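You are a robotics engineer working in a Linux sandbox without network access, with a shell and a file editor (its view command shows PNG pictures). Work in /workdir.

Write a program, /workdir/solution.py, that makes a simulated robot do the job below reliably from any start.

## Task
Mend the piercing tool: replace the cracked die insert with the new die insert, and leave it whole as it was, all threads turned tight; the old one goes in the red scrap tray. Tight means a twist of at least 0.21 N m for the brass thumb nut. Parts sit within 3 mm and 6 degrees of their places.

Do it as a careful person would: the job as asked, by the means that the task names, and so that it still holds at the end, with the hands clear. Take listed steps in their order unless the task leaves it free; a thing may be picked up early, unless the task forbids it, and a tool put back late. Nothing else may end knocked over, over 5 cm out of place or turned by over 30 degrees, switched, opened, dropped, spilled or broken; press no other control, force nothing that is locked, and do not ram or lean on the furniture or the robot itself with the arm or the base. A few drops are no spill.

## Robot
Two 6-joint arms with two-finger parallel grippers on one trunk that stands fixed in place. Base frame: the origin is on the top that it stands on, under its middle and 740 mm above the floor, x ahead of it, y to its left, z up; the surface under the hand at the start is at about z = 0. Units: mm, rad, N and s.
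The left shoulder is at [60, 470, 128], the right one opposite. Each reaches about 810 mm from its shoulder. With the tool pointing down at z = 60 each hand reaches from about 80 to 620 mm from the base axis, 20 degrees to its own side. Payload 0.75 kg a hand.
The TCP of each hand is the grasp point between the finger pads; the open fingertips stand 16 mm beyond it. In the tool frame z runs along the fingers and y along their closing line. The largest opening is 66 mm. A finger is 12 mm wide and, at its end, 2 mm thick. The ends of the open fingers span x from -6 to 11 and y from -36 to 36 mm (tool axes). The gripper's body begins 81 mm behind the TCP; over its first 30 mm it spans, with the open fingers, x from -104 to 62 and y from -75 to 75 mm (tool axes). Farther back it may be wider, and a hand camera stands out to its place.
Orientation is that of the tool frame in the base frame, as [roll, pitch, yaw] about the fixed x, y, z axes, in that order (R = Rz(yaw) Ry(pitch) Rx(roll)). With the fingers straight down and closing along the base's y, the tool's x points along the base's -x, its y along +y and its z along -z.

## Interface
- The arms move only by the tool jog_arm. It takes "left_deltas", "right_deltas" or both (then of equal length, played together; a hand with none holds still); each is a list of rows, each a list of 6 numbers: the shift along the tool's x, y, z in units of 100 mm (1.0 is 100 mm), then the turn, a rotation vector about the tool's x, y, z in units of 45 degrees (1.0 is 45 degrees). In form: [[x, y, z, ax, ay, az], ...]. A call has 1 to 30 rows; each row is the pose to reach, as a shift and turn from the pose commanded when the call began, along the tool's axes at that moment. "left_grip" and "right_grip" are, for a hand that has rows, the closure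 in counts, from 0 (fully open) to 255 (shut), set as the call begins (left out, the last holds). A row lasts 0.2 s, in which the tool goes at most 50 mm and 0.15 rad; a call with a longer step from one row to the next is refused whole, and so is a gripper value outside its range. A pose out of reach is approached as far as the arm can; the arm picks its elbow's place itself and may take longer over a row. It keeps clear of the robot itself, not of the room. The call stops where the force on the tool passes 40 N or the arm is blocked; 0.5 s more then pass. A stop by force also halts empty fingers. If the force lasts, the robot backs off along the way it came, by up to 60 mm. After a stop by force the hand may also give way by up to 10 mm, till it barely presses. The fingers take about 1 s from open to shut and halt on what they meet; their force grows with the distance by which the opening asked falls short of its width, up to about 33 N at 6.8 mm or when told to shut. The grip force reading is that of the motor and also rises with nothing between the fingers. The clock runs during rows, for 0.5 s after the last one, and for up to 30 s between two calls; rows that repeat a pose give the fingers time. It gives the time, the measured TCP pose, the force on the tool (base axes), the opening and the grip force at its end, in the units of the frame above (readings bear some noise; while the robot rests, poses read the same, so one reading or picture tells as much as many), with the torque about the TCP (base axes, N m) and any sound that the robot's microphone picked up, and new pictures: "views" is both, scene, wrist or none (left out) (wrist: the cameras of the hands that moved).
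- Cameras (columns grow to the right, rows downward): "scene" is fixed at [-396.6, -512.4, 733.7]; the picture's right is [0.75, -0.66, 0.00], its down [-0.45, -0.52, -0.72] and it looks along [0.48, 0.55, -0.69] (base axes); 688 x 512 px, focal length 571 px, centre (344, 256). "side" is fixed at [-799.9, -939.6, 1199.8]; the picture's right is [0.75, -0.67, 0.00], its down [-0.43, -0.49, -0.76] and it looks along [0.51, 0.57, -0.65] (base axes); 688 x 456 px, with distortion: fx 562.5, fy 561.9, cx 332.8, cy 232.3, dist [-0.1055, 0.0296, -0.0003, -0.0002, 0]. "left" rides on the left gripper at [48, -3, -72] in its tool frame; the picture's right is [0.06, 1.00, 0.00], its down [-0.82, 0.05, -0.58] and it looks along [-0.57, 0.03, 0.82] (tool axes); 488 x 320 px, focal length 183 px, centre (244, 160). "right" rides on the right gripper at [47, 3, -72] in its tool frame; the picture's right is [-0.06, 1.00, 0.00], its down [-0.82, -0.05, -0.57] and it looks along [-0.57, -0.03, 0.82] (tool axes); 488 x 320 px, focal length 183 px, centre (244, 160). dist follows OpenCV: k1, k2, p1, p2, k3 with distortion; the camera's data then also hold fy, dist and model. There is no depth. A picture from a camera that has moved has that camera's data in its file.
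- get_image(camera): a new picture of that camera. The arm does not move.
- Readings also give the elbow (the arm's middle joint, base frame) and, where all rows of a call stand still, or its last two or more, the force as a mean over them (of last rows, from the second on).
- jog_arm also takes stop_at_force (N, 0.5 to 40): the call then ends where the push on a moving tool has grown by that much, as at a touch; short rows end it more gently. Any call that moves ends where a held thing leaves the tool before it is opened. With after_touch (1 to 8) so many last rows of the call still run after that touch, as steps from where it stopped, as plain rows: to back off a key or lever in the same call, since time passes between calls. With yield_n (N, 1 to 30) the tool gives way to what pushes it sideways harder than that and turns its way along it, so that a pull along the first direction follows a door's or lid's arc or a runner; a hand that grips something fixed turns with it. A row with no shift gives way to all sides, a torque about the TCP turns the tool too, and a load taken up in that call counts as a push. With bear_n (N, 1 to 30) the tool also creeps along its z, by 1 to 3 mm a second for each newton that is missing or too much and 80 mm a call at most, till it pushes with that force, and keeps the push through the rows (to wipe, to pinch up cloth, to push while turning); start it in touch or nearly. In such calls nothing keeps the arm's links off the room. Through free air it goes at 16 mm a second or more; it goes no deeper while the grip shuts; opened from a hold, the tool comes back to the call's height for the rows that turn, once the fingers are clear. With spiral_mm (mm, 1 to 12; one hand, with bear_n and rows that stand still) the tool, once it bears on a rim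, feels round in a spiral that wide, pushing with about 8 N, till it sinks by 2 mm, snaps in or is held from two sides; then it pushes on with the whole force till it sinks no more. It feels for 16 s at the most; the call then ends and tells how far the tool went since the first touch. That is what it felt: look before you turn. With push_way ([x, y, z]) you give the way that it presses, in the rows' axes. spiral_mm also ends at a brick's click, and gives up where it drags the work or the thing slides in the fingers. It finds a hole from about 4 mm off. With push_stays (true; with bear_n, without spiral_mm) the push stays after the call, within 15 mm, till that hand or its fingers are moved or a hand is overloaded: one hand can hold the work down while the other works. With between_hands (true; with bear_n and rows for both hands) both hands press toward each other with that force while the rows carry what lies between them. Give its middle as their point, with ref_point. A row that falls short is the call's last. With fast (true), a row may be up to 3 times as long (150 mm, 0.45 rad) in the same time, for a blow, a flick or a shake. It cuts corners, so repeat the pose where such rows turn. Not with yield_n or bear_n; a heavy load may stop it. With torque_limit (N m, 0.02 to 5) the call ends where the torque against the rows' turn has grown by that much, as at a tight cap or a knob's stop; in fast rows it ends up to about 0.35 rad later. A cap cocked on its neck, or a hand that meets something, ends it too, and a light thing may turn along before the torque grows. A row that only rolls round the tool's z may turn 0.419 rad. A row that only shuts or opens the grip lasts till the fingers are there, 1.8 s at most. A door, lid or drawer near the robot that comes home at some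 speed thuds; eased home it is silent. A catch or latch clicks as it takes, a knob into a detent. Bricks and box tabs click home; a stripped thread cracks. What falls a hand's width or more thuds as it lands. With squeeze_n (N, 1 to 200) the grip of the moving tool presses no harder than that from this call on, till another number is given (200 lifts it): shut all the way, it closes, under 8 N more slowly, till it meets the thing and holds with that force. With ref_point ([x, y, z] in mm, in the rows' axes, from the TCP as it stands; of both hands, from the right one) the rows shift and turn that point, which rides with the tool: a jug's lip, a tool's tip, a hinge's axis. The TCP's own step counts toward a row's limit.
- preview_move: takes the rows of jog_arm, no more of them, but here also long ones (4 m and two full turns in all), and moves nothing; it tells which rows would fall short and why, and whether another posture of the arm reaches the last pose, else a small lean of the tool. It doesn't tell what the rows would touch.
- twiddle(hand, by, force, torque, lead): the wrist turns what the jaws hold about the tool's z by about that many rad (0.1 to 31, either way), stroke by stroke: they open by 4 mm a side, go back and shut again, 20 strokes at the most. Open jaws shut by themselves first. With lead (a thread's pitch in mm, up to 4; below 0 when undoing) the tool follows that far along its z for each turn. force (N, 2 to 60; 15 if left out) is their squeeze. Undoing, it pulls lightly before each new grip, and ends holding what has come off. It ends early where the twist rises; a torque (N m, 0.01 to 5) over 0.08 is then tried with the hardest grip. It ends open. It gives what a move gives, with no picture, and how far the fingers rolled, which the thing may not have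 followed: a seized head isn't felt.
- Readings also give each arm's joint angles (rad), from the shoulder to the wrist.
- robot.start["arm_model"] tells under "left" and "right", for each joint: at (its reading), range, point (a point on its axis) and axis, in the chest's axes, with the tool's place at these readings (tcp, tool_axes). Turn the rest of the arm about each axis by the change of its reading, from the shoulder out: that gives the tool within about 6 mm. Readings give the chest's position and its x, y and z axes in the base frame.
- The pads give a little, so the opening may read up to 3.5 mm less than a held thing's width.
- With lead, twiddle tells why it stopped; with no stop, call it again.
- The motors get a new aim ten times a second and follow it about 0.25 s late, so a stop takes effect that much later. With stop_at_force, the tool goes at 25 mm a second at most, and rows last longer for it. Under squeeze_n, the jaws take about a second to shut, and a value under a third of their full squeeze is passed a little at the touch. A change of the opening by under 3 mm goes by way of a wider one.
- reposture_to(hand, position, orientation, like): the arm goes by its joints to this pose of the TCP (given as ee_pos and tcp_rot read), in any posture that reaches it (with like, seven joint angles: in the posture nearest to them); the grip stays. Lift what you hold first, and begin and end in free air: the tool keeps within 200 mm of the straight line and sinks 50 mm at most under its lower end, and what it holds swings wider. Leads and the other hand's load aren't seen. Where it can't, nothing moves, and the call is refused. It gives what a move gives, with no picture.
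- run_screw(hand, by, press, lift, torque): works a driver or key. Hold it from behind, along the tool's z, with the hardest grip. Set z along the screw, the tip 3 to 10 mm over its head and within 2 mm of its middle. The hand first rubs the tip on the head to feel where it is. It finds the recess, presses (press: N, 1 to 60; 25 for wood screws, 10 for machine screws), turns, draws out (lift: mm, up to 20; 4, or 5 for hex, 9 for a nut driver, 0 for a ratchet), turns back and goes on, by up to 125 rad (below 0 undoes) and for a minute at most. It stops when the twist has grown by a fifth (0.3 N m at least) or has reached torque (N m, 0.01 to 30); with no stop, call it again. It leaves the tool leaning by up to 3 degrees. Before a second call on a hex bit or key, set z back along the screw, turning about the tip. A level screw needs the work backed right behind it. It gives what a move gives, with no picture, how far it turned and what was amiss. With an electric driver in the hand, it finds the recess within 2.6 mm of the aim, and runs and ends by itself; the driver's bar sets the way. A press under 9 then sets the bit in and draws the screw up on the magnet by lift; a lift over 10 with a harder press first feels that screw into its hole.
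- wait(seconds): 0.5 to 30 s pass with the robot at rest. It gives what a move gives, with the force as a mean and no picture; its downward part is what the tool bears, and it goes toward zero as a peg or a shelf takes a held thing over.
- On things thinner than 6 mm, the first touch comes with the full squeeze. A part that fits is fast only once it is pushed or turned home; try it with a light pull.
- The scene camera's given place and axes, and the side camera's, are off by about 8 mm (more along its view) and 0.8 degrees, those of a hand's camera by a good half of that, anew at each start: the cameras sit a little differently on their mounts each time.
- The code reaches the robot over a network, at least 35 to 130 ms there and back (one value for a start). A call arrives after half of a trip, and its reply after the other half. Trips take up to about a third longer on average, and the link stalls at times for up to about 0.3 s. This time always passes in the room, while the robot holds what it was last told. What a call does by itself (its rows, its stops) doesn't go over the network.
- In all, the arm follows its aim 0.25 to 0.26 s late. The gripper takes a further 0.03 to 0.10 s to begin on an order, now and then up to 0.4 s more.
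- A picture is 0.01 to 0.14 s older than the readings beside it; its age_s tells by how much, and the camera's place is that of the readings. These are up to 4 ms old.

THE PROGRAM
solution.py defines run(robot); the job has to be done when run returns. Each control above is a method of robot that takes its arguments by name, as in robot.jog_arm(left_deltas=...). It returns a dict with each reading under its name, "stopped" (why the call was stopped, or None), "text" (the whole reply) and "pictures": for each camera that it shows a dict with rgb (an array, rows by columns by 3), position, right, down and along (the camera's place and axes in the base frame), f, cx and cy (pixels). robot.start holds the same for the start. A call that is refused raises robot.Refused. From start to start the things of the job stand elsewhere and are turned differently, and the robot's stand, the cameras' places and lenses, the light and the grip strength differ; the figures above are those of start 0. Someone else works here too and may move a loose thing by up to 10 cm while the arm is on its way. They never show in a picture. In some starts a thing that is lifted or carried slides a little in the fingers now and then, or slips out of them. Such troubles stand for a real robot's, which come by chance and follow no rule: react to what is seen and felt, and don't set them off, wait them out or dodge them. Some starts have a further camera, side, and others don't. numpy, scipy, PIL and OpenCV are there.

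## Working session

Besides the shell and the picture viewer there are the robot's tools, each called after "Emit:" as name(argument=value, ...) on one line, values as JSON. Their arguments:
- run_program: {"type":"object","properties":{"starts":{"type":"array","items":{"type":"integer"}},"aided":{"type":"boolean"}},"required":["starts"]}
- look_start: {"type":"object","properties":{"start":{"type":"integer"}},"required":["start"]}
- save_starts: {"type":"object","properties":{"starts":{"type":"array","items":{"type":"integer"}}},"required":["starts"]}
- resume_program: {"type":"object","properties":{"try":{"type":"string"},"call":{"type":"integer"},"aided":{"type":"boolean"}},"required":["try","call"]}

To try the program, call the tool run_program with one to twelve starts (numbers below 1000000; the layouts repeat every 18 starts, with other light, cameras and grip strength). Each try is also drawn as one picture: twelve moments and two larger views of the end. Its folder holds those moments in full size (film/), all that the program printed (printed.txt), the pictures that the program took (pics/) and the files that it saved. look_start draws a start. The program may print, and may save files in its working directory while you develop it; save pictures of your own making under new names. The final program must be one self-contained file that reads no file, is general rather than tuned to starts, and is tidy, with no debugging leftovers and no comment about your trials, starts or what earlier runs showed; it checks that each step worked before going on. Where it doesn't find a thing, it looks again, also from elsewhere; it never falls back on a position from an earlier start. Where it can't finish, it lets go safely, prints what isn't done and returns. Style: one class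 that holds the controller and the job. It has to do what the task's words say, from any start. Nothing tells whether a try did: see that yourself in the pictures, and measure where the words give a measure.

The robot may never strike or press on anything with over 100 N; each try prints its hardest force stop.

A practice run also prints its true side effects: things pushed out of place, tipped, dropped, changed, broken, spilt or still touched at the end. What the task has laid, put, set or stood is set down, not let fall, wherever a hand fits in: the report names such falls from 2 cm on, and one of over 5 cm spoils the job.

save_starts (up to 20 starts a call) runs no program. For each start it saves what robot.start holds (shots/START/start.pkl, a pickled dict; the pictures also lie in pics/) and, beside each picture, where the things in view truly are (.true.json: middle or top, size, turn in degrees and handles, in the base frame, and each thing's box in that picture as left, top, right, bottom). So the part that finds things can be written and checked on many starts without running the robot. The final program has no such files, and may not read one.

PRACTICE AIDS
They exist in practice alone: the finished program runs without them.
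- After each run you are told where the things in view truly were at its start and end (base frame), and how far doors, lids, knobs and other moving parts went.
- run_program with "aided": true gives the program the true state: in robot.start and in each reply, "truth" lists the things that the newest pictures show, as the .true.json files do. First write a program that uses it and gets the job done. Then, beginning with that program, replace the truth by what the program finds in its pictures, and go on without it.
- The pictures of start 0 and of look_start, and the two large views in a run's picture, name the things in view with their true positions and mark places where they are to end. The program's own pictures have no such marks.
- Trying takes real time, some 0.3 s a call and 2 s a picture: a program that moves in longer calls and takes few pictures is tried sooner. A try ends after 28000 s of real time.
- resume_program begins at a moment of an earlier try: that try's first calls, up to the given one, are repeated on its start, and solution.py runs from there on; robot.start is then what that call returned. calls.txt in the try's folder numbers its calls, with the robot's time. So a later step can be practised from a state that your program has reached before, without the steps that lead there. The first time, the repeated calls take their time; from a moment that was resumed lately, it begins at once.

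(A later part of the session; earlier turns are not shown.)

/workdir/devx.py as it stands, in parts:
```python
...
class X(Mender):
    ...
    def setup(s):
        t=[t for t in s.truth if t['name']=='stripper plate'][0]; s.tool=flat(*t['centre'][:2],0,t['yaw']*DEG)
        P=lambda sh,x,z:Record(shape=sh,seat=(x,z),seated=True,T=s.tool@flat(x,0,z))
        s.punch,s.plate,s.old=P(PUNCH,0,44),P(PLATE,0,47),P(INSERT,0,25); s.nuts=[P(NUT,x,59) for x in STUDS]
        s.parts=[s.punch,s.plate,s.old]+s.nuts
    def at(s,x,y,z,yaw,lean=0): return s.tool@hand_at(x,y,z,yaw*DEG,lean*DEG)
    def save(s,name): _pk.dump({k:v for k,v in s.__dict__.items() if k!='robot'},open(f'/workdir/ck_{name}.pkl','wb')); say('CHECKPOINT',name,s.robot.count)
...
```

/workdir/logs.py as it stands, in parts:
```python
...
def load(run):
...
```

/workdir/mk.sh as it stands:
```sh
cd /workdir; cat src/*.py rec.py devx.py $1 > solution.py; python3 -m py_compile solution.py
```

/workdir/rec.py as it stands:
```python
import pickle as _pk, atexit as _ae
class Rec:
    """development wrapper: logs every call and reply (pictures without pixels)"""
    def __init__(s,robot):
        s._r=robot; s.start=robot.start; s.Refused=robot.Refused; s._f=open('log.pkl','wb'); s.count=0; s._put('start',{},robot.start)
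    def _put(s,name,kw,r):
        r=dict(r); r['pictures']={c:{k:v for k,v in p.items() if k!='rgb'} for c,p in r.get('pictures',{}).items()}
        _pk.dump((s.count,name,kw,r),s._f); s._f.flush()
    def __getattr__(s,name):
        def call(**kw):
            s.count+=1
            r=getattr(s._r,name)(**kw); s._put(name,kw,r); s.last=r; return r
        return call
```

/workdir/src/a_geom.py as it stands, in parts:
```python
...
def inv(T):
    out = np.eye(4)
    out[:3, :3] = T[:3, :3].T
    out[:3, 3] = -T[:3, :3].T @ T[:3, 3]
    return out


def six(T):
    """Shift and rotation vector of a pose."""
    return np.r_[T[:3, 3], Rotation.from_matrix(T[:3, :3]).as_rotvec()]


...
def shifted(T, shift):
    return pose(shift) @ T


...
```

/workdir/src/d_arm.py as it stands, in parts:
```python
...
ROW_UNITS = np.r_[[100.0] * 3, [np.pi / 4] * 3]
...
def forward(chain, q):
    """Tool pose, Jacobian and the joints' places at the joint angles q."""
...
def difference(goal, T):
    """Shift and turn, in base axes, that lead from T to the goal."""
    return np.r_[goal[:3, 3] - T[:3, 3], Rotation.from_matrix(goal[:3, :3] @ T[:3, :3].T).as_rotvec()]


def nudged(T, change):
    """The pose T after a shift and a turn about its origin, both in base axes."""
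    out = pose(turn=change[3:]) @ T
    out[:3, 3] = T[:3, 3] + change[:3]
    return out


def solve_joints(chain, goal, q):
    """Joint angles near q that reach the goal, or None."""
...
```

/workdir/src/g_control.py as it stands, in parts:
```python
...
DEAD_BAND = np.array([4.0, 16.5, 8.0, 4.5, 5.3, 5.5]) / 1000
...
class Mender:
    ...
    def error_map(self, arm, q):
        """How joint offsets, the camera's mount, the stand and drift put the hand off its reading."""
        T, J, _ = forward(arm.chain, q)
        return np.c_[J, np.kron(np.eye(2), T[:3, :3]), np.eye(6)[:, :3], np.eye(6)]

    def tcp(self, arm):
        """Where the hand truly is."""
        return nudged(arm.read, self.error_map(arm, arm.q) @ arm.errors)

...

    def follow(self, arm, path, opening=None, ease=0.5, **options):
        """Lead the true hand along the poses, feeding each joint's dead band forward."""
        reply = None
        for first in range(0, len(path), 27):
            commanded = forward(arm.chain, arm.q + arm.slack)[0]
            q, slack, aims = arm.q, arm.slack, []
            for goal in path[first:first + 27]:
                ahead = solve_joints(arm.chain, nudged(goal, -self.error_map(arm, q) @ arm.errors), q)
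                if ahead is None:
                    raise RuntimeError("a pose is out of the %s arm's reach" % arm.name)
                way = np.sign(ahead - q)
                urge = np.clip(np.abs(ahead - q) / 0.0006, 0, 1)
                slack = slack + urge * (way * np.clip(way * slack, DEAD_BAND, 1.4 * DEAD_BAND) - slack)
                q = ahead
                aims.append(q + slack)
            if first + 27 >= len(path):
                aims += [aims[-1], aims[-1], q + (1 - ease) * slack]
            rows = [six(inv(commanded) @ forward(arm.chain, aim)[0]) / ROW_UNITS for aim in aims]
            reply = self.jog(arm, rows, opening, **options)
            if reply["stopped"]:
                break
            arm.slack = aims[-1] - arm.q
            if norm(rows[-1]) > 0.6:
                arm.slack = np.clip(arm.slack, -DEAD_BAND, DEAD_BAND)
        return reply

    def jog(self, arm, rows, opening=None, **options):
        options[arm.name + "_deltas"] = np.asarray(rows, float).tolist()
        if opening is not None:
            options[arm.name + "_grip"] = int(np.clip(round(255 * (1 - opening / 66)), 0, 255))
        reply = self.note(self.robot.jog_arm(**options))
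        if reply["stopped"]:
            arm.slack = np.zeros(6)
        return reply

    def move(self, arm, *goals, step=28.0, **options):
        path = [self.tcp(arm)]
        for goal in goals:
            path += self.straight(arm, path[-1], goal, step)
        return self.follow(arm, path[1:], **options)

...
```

```bash
cd /workdir; cut -c1-420 runs/006_start17/dev.txt; ls runs/006_start17/pics/*right.png | wc -l; python3 mont.py 3 1.1 $(ls runs/006_start17/pics/*right.png | sed -n '6p;7p;8p;9p;13p;16p'); cp v/a.png v/p2.png
```

```text
   1 move [-230.    0.  260.] miss [-1.5  0.1  0.3 -0.3 -0.4 -0.1] F [  5.8 -10.    7.5]
   2 move [ 60.   0. 170.] miss [-2.1  0.6 -3.  -0.5 -0.   0.3] F [-1.6 -3.6  1.1]
   3 look 0.92 400 [ 2.  -0.4  2.  -0.3 -0.4  0.7]
   4 move [  0.   0. 135.] miss [-1.8 -0.6 -4.5 -0.5 -0.2 -0. ] F [ -4.9 -14.1  -5.4]
   5 look 0.94 412 [-0.6  1.1 -0.4 -0.1  0.   0. ]
   6 move [  0.   0. 115.] miss [-1.1 -1.8 -2.4 -0.3  0.   0. ] F [ -4.5 -16.9  -4.5]
   7 look 0.93 388 [-0.2  0.2  0.2 -0.1 -0.1  0. ]
   8 move [ 0.  0. 94.] miss [ 1.   1.2 -1.3 -0.4  0.1 -0. ] F [0.5 4.8 4.6]
   9 move [ 0.  0. 94.] miss [-1.   0.8 -2.8 -0.3  0.2 -0. ] F [ 1.8  6.7 -2.3]
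   10 move [ 0.  0. 94.] miss [ 1.3 -0.2 -2.7 -0.4 -0.  -0. ] F [-0.8 -3.2 -4.8]
   11 move [ 0.  0. 94.] miss [-0.8  0.7 -2.5 -0.4  0.2 -0. ] F [ 2.3  5.6 -1.6]
   12 look 0.93 377 [-0.3  0.  -0.1 -0.1 -0.   0. ]
13 gripped r [-0.8 -1.1 91.7] z-axis [ 0.3 -0. ] yaw -0.5 F [ 0.2 -1.5  0. ] open 23.9 slack [  0.3 -16.7   8.2   0.9  -5.2   0.9]
   14 look 0.92 320 [-0.1  0.1 -0.1 -0.1  0.  -0. ]
     truth piercing punch [ 0. -1. 69.] -91.0 2
   15 move [  0.   0. 115.] miss [ 0.4  0.4 -4.5 -0.7  0.4  0.3] F [ 1.6  6.1 -3. ]
   16 look 0.91 301 [-0.   0.2 -0.2 -0.1 -0.1 -0. ]
     truth piercing punch [ 1.  1. 88.] -90.0 2
   17 move [  0.   0. 140.] miss [ 0.5  1.3 -3.2 -0.6  0.1  0.3] F [ 2.6 12.3  0.3]
   18 look 0.91 293 [ 0.3 -0.2 -0.1  0.1 -0.  -0. ]
     truth piercing punch [  0.   1. 114.] -90.0 2
   19 move [200.  70.  75.] miss [-0.8  3.1 -2.4  0.2  0.8  0.5] F [-1.6  1.1  2.3]
   20 move [200.  70.  75.] miss [ 0.3  0.5 -2.1 -0.2  0.4  0.2] F [ 6.   6.6 -2.7]
   21 move [200.  70.  75.] miss [ 0.3  0.3 -2.1 -0.3  0.3  0.1] F [ 8.2  8.6 -1. ]
   22 move [200.  70.  75.] miss [ 0.4  0.5 -1.8 -0.1  0.2  0.2] F [ 0.9  2.2 -3.8]
   23 look 0.96 124 [-0.4 -3.1 -0.1 -0.1 -0.1  0.1]
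     truth piercing punch [200.  70.  48.] -87.0 1
   24 move [200.  70.  53.] miss [-0.4  1.2  0.6  0.   0.5  0. ] F [ 0.4  1.6 17.4]
24 in holder r [198.8  69.6  53.6] z-axis [-0.  -0.5] yaw 0.0 F [ 0.4  1.6 17.4] open 23.8 slack [  3.4   4.2  11.   -7.6 -11.4  11.5]
   25 look 0.98 122 [ 0.1 -1.4  0.4 -0.  -0.1  0. ]
     truth piercing punch [198.  69.  30.] -87.0 0
   27 move [200.  70. 120.] miss [ 1.2  1.3 -2.4 -0.3  0.3  0. ] F [ 1.8  2.7 -7. ]
   28 look 0.86 194 [ 0.6 -2.   1.9 -0.2  0.1  0. ]
     truth piercing punch [198.  69.  30.] -87.0 0
   29 move [ 55.   0. 120.] miss [ 0.6  0.5 -2.4 -0.5 -0.1 -0.1] F [-1.6 -6.5 -2.5]
   30 look 0.93 540 [-0.1  0.   0.3 -0.   0.2  0.1]
   31 move [55.  0. 78.] miss [ 2.   0.6 -2.7 -0.4  0.   0.1] F [1.7 6.6 3.7]
   32 move [55.  0. 78.] miss [-0.3 -1.  -5.  -0.4  0.   0.1] F [ 1.   1.7 -5.5]
   33 move [55.  0. 78.] miss [ 1.7 -1.2 -2.7 -0.5  0.1 -0.3] F [-1.8 -2.1 -6.9]
   34 move [55.  0. 78.] miss [ 0.3 -0.3 -2.6 -0.3  0.1  0.3] F [ 3.7 11.7 -0.2]
   35 look 0.89 583 [-0.1  0.3 -0.1 -0.2  0.1 -0.1]
   36 move [55.  0. 78.] miss [ 0.2 -0.5 -3.8 -0.4  0.  -0.2] F [ 3.9 10.3 -2. ]
   37 move [55.  0. 78.] miss [ 0.  -0.3 -2.6 -0.4  0.1  0.5] F [-0.6  2.7 -5.1]
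   38 move [55.  0. 78.] miss [ 0.4 -0.3 -2.5 -0.4 -0.1 -0.1] F [ 1.8  6.8 -2.4]
38 at nut r [55.3  0.4 75.5] z-axis [0.4 0.1] yaw -0.1 F [ 1.8  6.8 -2.4] open 49.8 slack [  0.2 -15.6   5.1   6.1  -3.2  -1.2]
CHECKPOINT nut 38
   # 39 ['stopped: the force on the tool changed by as much as was asked; the commanded pose is now the measured one', 'fingers rolled: -2.321', 'strokes: 5']
39 twiddled t=121 r [54.6  0.2 76.2] z-axis [0.4 1.1] yaw 115.1 F [-2.4 -8.9 -2.6] open 66.0 slack [  0.2 -15.6   5.1   6.1  -3.2  -1.2]
   40 look 0.90 576 [-0.3 -0.2 -0.2  0.   0.1  0.1]
     truth brass thumb nut [-55.   0.  67.] -90.0 0
     truth brass thumb nut [55.  0. 67.] 22.0 0
   # 41 ['fingers rolled: -4.992', 'strokes: 6']
41 twiddled t=189 r [54.9  0.  76.5] z-axis [0.7 0.9] yaw 135.5 F [ 1.1  1.6 -0.1] open 45.1 slack [  0.2 -15.6   5.1   6.1  -3.2  -1.2]
   42 look 0.85 425 [-0.1  0.3 -0.2 -0.1  0.2  0.1]
     truth brass thumb nut [-55.   0.  67.] -90.0 0
     truth brass thumb nut [55.  0. 68.] -65.0 0
   # 43 ['fingers rolled: -12.566', 'strokes: 5']
43 twiddled t=252 r [54.8 -0.2 77.7] z-axis [0.6 0.8] yaw 134.2 F [0.3 2.4 0.4] open 42.0 slack [  0.2 -15.6   5.1   6.1  -3.2  -1.2]
   44 look 0.76 382 [ 0.2  0.2  0.2 -0.2  0.1 -0.1]
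     truth brass thumb nut [-55.   0.  67.] -90.0 0
     truth brass thumb nut [55.  0. 71.] -68.0 0
16
```

View /workdir/v/p2.png

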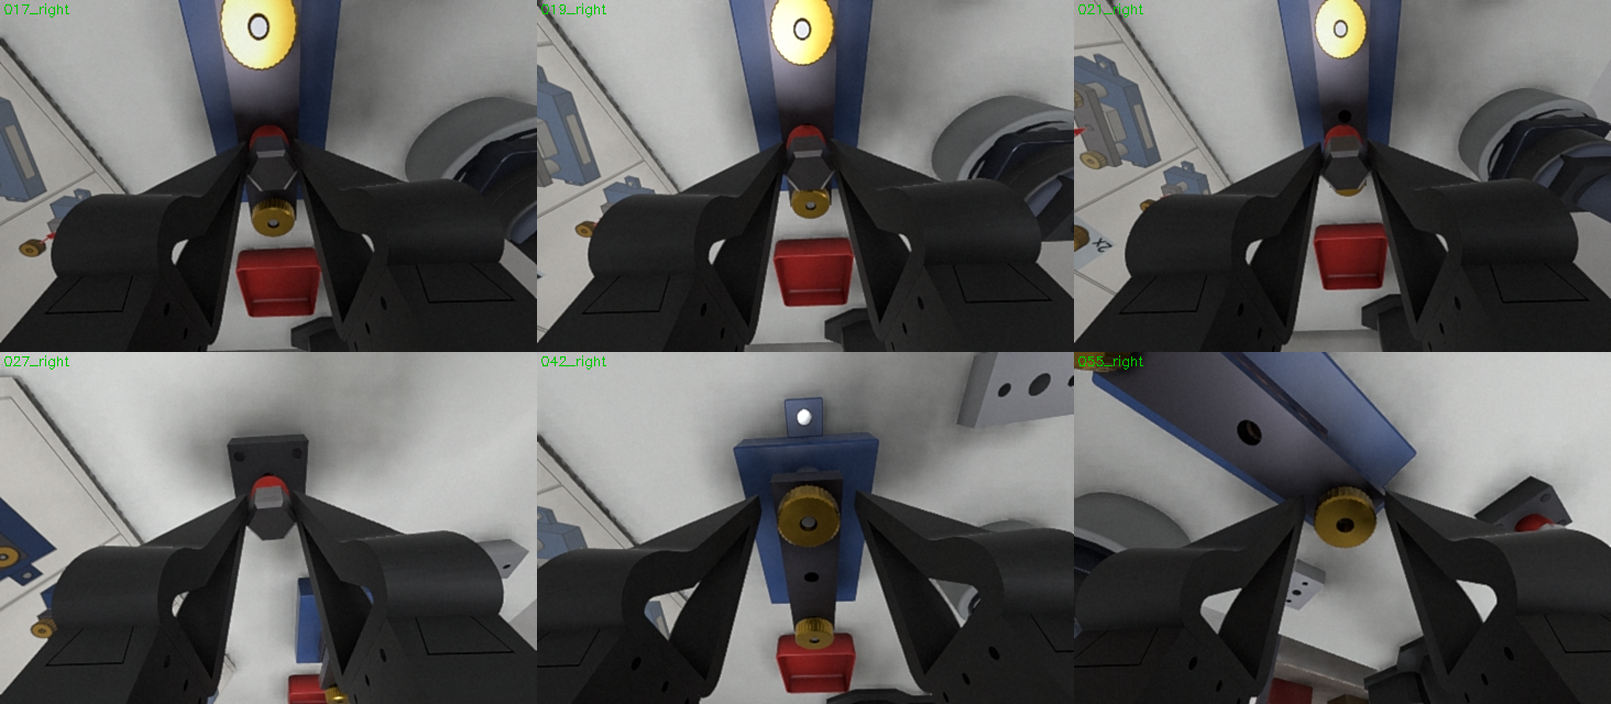

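```bash
cd /workdir
python3 - <<'E'
s=open('src/g_control.py').read()
a=s.index("    def follow("); b=s.index("    def jog(")
s=s[:a]+'''    def follow(self, arm, path, opening=None, ease=0.5, ramp=0, **options):
        """Lead the true hand along the poses, feeding each joint's dead band forward."""
        reply = None
        for first in range(0, len(path), 24):
            commanded = forward(arm.chain, arm.q + arm.slack)[0]
            q, slack, turned_at, aims = arm.q, arm.slack, arm.q, []
            for goal in path[first:first + 24]:
                ahead = solve_joints(arm.chain, nudged(goal, -self.error_map(arm, q) @ arm.errors), q)
                if ahead is None:
                    raise RuntimeError("a pose is out of the %s arm's reach" % arm.name)
                way = np.sign(ahead - q)
                turned_at = np.where(way * slack < 0, q, turned_at)
                slack = slack + np.clip(np.abs(ahead - q) / 0.0006, 0, 1) * (way * DEAD_BAND - slack)
                q = ahead
                aims.append(q + slack)
            aims = [aims[0] + (arm.q + arm.slack - aims[0]) * 0.5 ** (k + 1) for k in range(ramp)] + aims
            eased = ease * slack * (first + 24 >= len(path))
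            aims += [aims[-1], aims[-1], aims[-1] - eased]
            rows = [six(inv(commanded) @ forward(arm.chain, aim)[0]) / ROW_UNITS for aim in aims]
            reply = self.jog(arm, rows, opening, **options)
            if reply["stopped"]:
                break
            dragged = np.clip((arm.q - turned_at) * np.sign(slack) / 0.003, 0, 1)
            behind = np.clip(q + slack - arm.q, -DEAD_BAND, DEAD_BAND)
            arm.slack = dragged * slack + (1 - dragged) * behind - eased
        return reply

'''+s[b:]
open('src/g_control.py','w').write(s)
E
cat > exp4.py <<'E'
def run(robot):
    s=X(Rec(robot)); s.setup(); L,R=s.arms; rng=np.random.default_rng(1); out=[]
    s.move(L,shifted(s.tcp(L),(-50,30,40)),s.at(-230,0,260,180))
    s.move(R,shifted(s.tcp(R),(-50,-20,30)),s.at(130,0,170,0))
    for k in range(60):
        mode=k%4; opt=[dict(),dict(ramp=4),dict(ease=0),dict(ease=1.0,ramp=2)][mode]
        g=s.at(130+rng.uniform(-3,3),rng.uniform(-3,3),85+20*(k//4%2==k%2),rng.uniform(-3,3))
        for i in range(4):
            q0=R.q.copy(); sl=R.slack.copy(); s.move(R,g,step=5,**opt); qt=solve_joints(R.chain,g,R.q)
            out.append(np.r_[mode,i,difference(s.tcp(R),g),qt-q0,R.q-q0,sl])
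    np.save('out.npy',out)
E
bash mk.sh exp4.py; cat > t7.py <<'E'
import numpy as np,sys,glob
np.set_printoptions(precision=2,suppress=True,linewidth=200)
for f in sorted(glob.glob(f'runs/{sys.argv[1]}_*/out.npy')):
    D=np.load(f); print(f)
    for m in np.unique(D[:,0]):
        print(' mode',m,*[np.sqrt((D[(D[:,0]==m)&(D[:,1]==i),2:5]**2).mean(0)) for i in np.unique(D[:,1])])
D=np.vstack([np.load(f) for f in glob.glob(f'runs/{sys.argv[1]}_*/out.npy')])
for j in range(6):
    w=D[:,8+j]*1000; g=D[:,14+j]*1000; s=D[:,20+j]; e=(g-w)*np.sign(w); o=''
    for rev in(0,1):
        for lo,hi in((0.6,1.5),(1.5,4),(4,1000)):
            k=(abs(w)>lo)&(abs(w)<=hi)&((w*s<0)==rev)
            o+=f' {e[k].mean():5.1f}±{e[k].std():.1f}({k.sum()})' if k.any() else ' -'
        o+=' | rev'
    print(j,o)
E
```

```text
(no output)
```

Emit:
run_program(starts=[17,2], aided=true)

```text
start 17: the program ran to its end; ended at 445 s after 242 calls; force stops 0; side effects: none; picture: runs/007_start17/film.png
truly, at the start (base frame, mm): new die insert middle [50.0, -152.0, 9.0], turned -175.0 degrees; stripper plate middle [180.0, -50.0, 53.0], turned -90.0 degrees; piercing punch middle [180.0, -50.0, 68.0], turned -90.0 degrees; brass thumb nut middle [180.0, 5.0, 67.0], turned -90.0 degrees; brass thumb nut middle [180.0, -105.0, 67.0], turned -90.0 degrees; cracked die insert middle [180.0, -50.0, 34.0], turned -90.0 degrees; scrap tray top [180.0, 210.0, 4.0], turned -90.0 degrees; leaflet middle [454.0, -92.0, 133.0], turned -80.0 degrees; red scrap tray middle [180.0, 210.0, 15.0], turned -90.0 degrees
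truly, at the end (base frame, mm): new die insert middle [50.0, -152.0, 9.0], turned -175.0 degrees; stripper plate middle [180.0, -50.0, 53.0], turned -90.0 degrees; piercing punch middle [180.0, -50.0, 68.0], turned -90.0 degrees; spacer bush middle [180.0, -105.0, 36.0], turned -90.0 degrees; brass thumb nut middle [180.0, 5.0, 67.0], turned -90.0 degrees; brass thumb nut middle [180.0, -105.0, 67.0], turned -90.0 degrees; cracked die insert middle [180.0, -50.0, 34.0], turned -90.0 degrees; scrap tray top [180.0, 210.0, 4.0], turned -90.0 degrees; red scrap tray middle [180.0, 210.0, 15.0], turned -90.0 degrees; leaflet middle [454.0, -92.0, 133.0], turned -80.0 degrees

start 2: the program ran to its end; ended at 449 s after 242 calls; force stops 0; side effects: none; picture: runs/007_start2/film.png
truly, at the start (base frame, mm): new die insert middle [96.0, -181.0, 9.0], turned 156.0 degrees; stripper plate middle [180.0, -50.0, 53.0], turned -90.0 degrees; piercing punch middle [180.0, -50.0, 68.0], turned -90.0 degrees; spacer bush middle [180.0, 5.0, 36.0], turned -90.0 degrees; spacer bush middle [180.0, -105.0, 36.0], turned -90.0 degrees; brass thumb nut middle [180.0, 5.0, 67.0], turned -90.0 degrees; brass thumb nut middle [180.0, -105.0, 67.0], turned -90.0 degrees; cracked die insert middle [180.0, -50.0, 34.0], turned -90.0 degrees; scrap tray top [180.0, 210.0, 4.0], turned -90.0 degrees; leaflet middle [436.0, -137.0, 133.0], turned -106.0 degrees; red scrap tray middle [180.0, 210.0, 15.0], turned -90.0 degrees
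truly, at the end (base frame, mm): new die insert middle [96.0, -181.0, 9.0], turned 156.0 degrees; stripper plate middle [180.0, -50.0, 53.0], turned -90.0 degrees; piercing punch middle [180.0, -50.0, 68.0], turned -90.0 degrees; spacer bush middle [180.0, 5.0, 36.0], turned -90.0 degrees; spacer bush middle [180.0, -105.0, 36.0], turned -90.0 degrees; brass thumb nut middle [180.0, 5.0, 67.0], turned -90.0 degrees; brass thumb nut middle [180.0, -105.0, 67.0], turned -90.0 degrees; cracked die insert middle [180.0, -50.0, 34.0], turned -90.0 degrees; scrap tray top [180.0, 210.0, 4.0], turned -90.0 degrees; leaflet middle [436.0, -137.0, 133.0], turned -106.0 degrees; red scrap tray middle [180.0, 210.0, 15.0], turned -90.0 degrees
```

```bash
cd /workdir; python3 t7.py 007
```

```text
runs/007_start17/out.npy
 mode 0.0 [1.09 0.72 0.47] [1.23 0.85 0.47] [1.49 0.82 0.77] [1.27 1.03 0.85]
 mode 1.0 [1.19 1.1  0.7 ] [1.22 1.1  0.89] [1.51 1.4  0.92] [1.55 1.49 0.93]
 mode 2.0 [1.51 0.99 1.13] [1.28 0.93 0.84] [1.36 0.93 0.4 ] [1.6  0.74 0.72]
 mode 3.0 [1.19 0.63 0.84] [0.97 0.66 1.24] [1.01 0.77 0.69] [1.01 0.58 0.62]
runs/007_start2/out.npy
 mode 0.0 [0.88 1.4  1.32] [0.79 1.33 1.93] [1.04 1.22 1.59] [0.92 1.22 1.57]
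 mode 1.0 [1.06 1.01 1.22] [1.27 1.07 1.47] [1.36 0.98 1.57] [1.74 0.68 1.87]
 mode 2.0 [1.89 0.73 1.25] [1.48 1.05 1.72] [1.24 1.32 1.75] [1.44 1.42 1.9 ]
 mode 3.0 [0.98 1.22 1.53] [0.91 0.89 1.34] [1.04 1.09 1.74] [1.02 1.06 1.72]
0    2.1±2.0(40)   2.1±2.2(55)   2.4±2.9(59) | rev   3.1±2.0(28)   3.9±2.4(113)   4.5±2.4(131) | rev
1    2.2±2.2(34)   2.1±2.7(48)   2.3±3.2(101) | rev   1.5±2.3(35)   2.9±3.2(81)   4.5±3.4(121) | rev
2    1.8±2.0(47)   1.4±2.2(57)   0.6±3.2(95) | rev   1.6±2.3(34)   1.6±2.5(75)   2.0±3.6(92) | rev
3    2.1±1.7(32)   2.3±2.4(62)   2.6±2.3(28) | rev   2.3±2.6(17)   3.7±2.5(125)   4.9±2.6(163) | rev
4    2.1±3.1(27)   2.6±2.8(59)   1.5±3.9(102) | rev   3.1±3.2(26)   3.4±2.8(79)   4.4±4.0(148) | rev
5    2.3±3.1(16)   2.9±4.1(50)   2.9±4.6(101) | rev   4.1±3.6(19)   4.7±4.2(54)   6.9±4.3(217) | rev
```

```bash
cd /workdir; cat > exp4.py <<'E'
def run(robot):
    s=X(Rec(robot)); s.setup(); L,R=s.arms; rng=np.random.default_rng(1); out=[]
    s.move(L,shifted(s.tcp(L),(-50,30,40)),s.at(-230,0,260,180))
    s.move(R,shifted(s.tcp(R),(-50,-20,30)),s.at(130,0,170,0))
    for k in range(48):
        mode=k//12; opt=[dict(),dict(),dict(),dict(ease=1.0)][mode]
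        DEAD_BAND[:]=np.array([(2,14,7,2,3,2),(1,13,6,1,1.5,1),(.01,11,5,.01,.01,.01),(1,13,6,1,1.5,1)][mode])/1000
        g=s.at(130+rng.uniform(-3,3),rng.uniform(-3,3),85+20*(k%2),rng.uniform(-3,3))
        for i in range(5):
            q0=R.q.copy(); sl=R.slack.copy()
            if i<4: s.move(R,g,step=5,**opt)
            else: g=s.tcp(R); s.jog(R,np.zeros((4,6)))
            qt=solve_joints(R.chain,g,R.q)
            out.append(np.r_[mode,i,difference(s.tcp(R),g),qt-q0,R.q-q0,sl])
    np.save('out.npy',out)
E
bash mk.sh exp4.py
```

```text
(no output)
```

Emit:
run_program(starts=[17,2], aided=true)

```text
start 17: the program ran to its end; ended at 377 s after 242 calls; force stops 0; side effects: none; picture: runs/008_start17/film.png
truly, at the start (base frame, mm): new die insert middle [50.0, -152.0, 9.0], turned -175.0 degrees; stripper plate middle [180.0, -50.0, 53.0], turned -90.0 degrees; piercing punch middle [180.0, -50.0, 68.0], turned -90.0 degrees; brass thumb nut middle [180.0, 5.0, 67.0], turned -90.0 degrees; brass thumb nut middle [180.0, -105.0, 67.0], turned -90.0 degrees; cracked die insert middle [180.0, -50.0, 34.0], turned -90.0 degrees; scrap tray top [180.0, 210.0, 4.0], turned -90.0 degrees; leaflet middle [454.0, -92.0, 133.0], turned -80.0 degrees; red scrap tray middle [180.0, 210.0, 15.0], turned -90.0 degrees
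truly, at the end (base frame, mm): new die insert middle [50.0, -152.0, 9.0], turned -175.0 degrees; stripper plate middle [180.0, -50.0, 53.0], turned -90.0 degrees; piercing punch middle [180.0, -50.0, 68.0], turned -90.0 degrees; spacer bush middle [180.0, -105.0, 36.0], turned -90.0 degrees; brass thumb nut middle [180.0, 5.0, 67.0], turned -90.0 degrees; brass thumb nut middle [180.0, -105.0, 67.0], turned -90.0 degrees; cracked die insert middle [180.0, -50.0, 34.0], turned -90.0 degrees; scrap tray top [180.0, 210.0, 4.0], turned -90.0 degrees; red scrap tray middle [180.0, 210.0, 15.0], turned -90.0 degrees; leaflet middle [454.0, -92.0, 133.0], turned -80.0 degrees

start 2: the program ran to its end; ended at 383 s after 242 calls; force stops 0; side effects: none; picture: runs/008_start2/film.png
truly, at the start (base frame, mm): new die insert middle [96.0, -181.0, 9.0], turned 156.0 degrees; stripper plate middle [180.0, -50.0, 53.0], turned -90.0 degrees; piercing punch middle [180.0, -50.0, 68.0], turned -90.0 degrees; spacer bush middle [180.0, 5.0, 36.0], turned -90.0 degrees; spacer bush middle [180.0, -105.0, 36.0], turned -90.0 degrees; brass thumb nut middle [180.0, 5.0, 67.0], turned -90.0 degrees; brass thumb nut middle [180.0, -105.0, 67.0], turned -90.0 degrees; cracked die insert middle [180.0, -50.0, 34.0], turned -90.0 degrees; scrap tray top [180.0, 210.0, 4.0], turned -90.0 degrees; leaflet middle [436.0, -137.0, 133.0], turned -106.0 degrees; red scrap tray middle [180.0, 210.0, 15.0], turned -90.0 degrees
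truly, at the end (base frame, mm): new die insert middle [96.0, -181.0, 9.0], turned 156.0 degrees; stripper plate middle [180.0, -50.0, 53.0], turned -90.0 degrees; piercing punch middle [180.0, -50.0, 68.0], turned -90.0 degrees; spacer bush middle [180.0, 5.0, 36.0], turned -90.0 degrees; spacer bush middle [180.0, -105.0, 36.0], turned -90.0 degrees; brass thumb nut middle [180.0, 5.0, 67.0], turned -90.0 degrees; brass thumb nut middle [180.0, -105.0, 67.0], turned -90.0 degrees; cracked die insert middle [180.0, -50.0, 34.0], turned -90.0 degrees; scrap tray top [180.0, 210.0, 4.0], turned -90.0 degrees; leaflet middle [436.0, -137.0, 133.0], turned -106.0 degrees; red scrap tray middle [180.0, 210.0, 15.0], turned -90.0 degrees
```

```bash
cd /workdir; python3 t7.py 008
```

```text
runs/008_start17/out.npy
 mode 0.0 [0.93 0.83 0.76] [0.36 0.44 0.77] [0.44 0.41 0.51] [0.53 0.52 0.7 ] [0.08 0.17 0.13]
 mode 1.0 [0.89 0.8  1.78] [0.42 0.75 1.  ] [0.42 0.64 0.72] [0.36 0.56 0.67] [0.17 0.19 0.17]
 mode 2.0 [0.9  0.8  2.92] [0.34 0.49 0.59] [0.31 0.37 0.78] [0.38 0.35 0.54] [0.1  0.16 0.24]
 mode 3.0 [0.54 0.96 2.31] [0.54 0.42 0.76] [0.42 0.6  0.8 ] [0.34 0.75 0.53] [0.07 0.14 0.15]
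runs/008_start2/out.npy
 mode 0.0 [0.79 0.63 0.96] [0.65 0.78 0.8 ] [0.37 0.75 0.59] [0.48 0.44 0.51] [0.11 0.21 0.16]
 mode 1.0 [0.74 1.03 0.83] [0.5  0.48 0.66] [0.6  0.66 0.69] [0.44 0.86 0.59] [0.11 0.24 0.17]
 mode 2.0 [0.7  1.24 2.01] [0.42 0.52 0.6 ] [0.55 0.6  0.81] [0.66 0.63 0.71] [0.09 0.23 0.16]
 mode 3.0 [0.64 1.2  1.06] [0.47 0.73 0.68] [0.26 0.71 0.58] [0.4  0.98 0.58] [0.17 0.2  0.15]
0    0.1±1.7(78)   0.2±1.8(77)   0.3±2.7(39) | rev  -0.2±2.1(20)  -0.3±2.1(55)   0.0±2.8(39) | rev
1    0.7±2.0(54)   0.0±2.3(75)  -1.4±3.7(100) | rev   0.0±1.5(26)  -0.6±2.4(33)  -1.5±3.2(43) | rev
2    0.8±1.8(51)   0.6±2.4(70)  -1.3±3.5(99) | rev   0.1±1.5(26)  -1.1±1.4(37)  -0.9±3.6(49) | rev
3    0.4±1.9(70)   1.0±2.3(90)   0.3±0.9(2) | rev   0.6±1.5(20)   0.6±2.3(83)   1.9±2.1(23) | rev
4    1.3±2.9(42)   1.0±3.1(68)  -0.0±3.8(97) | rev   0.2±1.3(14)   0.2±2.8(51)  -0.3±4.2(66) | rev
5    1.2±3.8(40)   0.2±3.1(71)   1.6±4.5(96) | rev   0.1±3.1(14)  -0.6±4.1(43)   0.2±5.0(75) | rev
```

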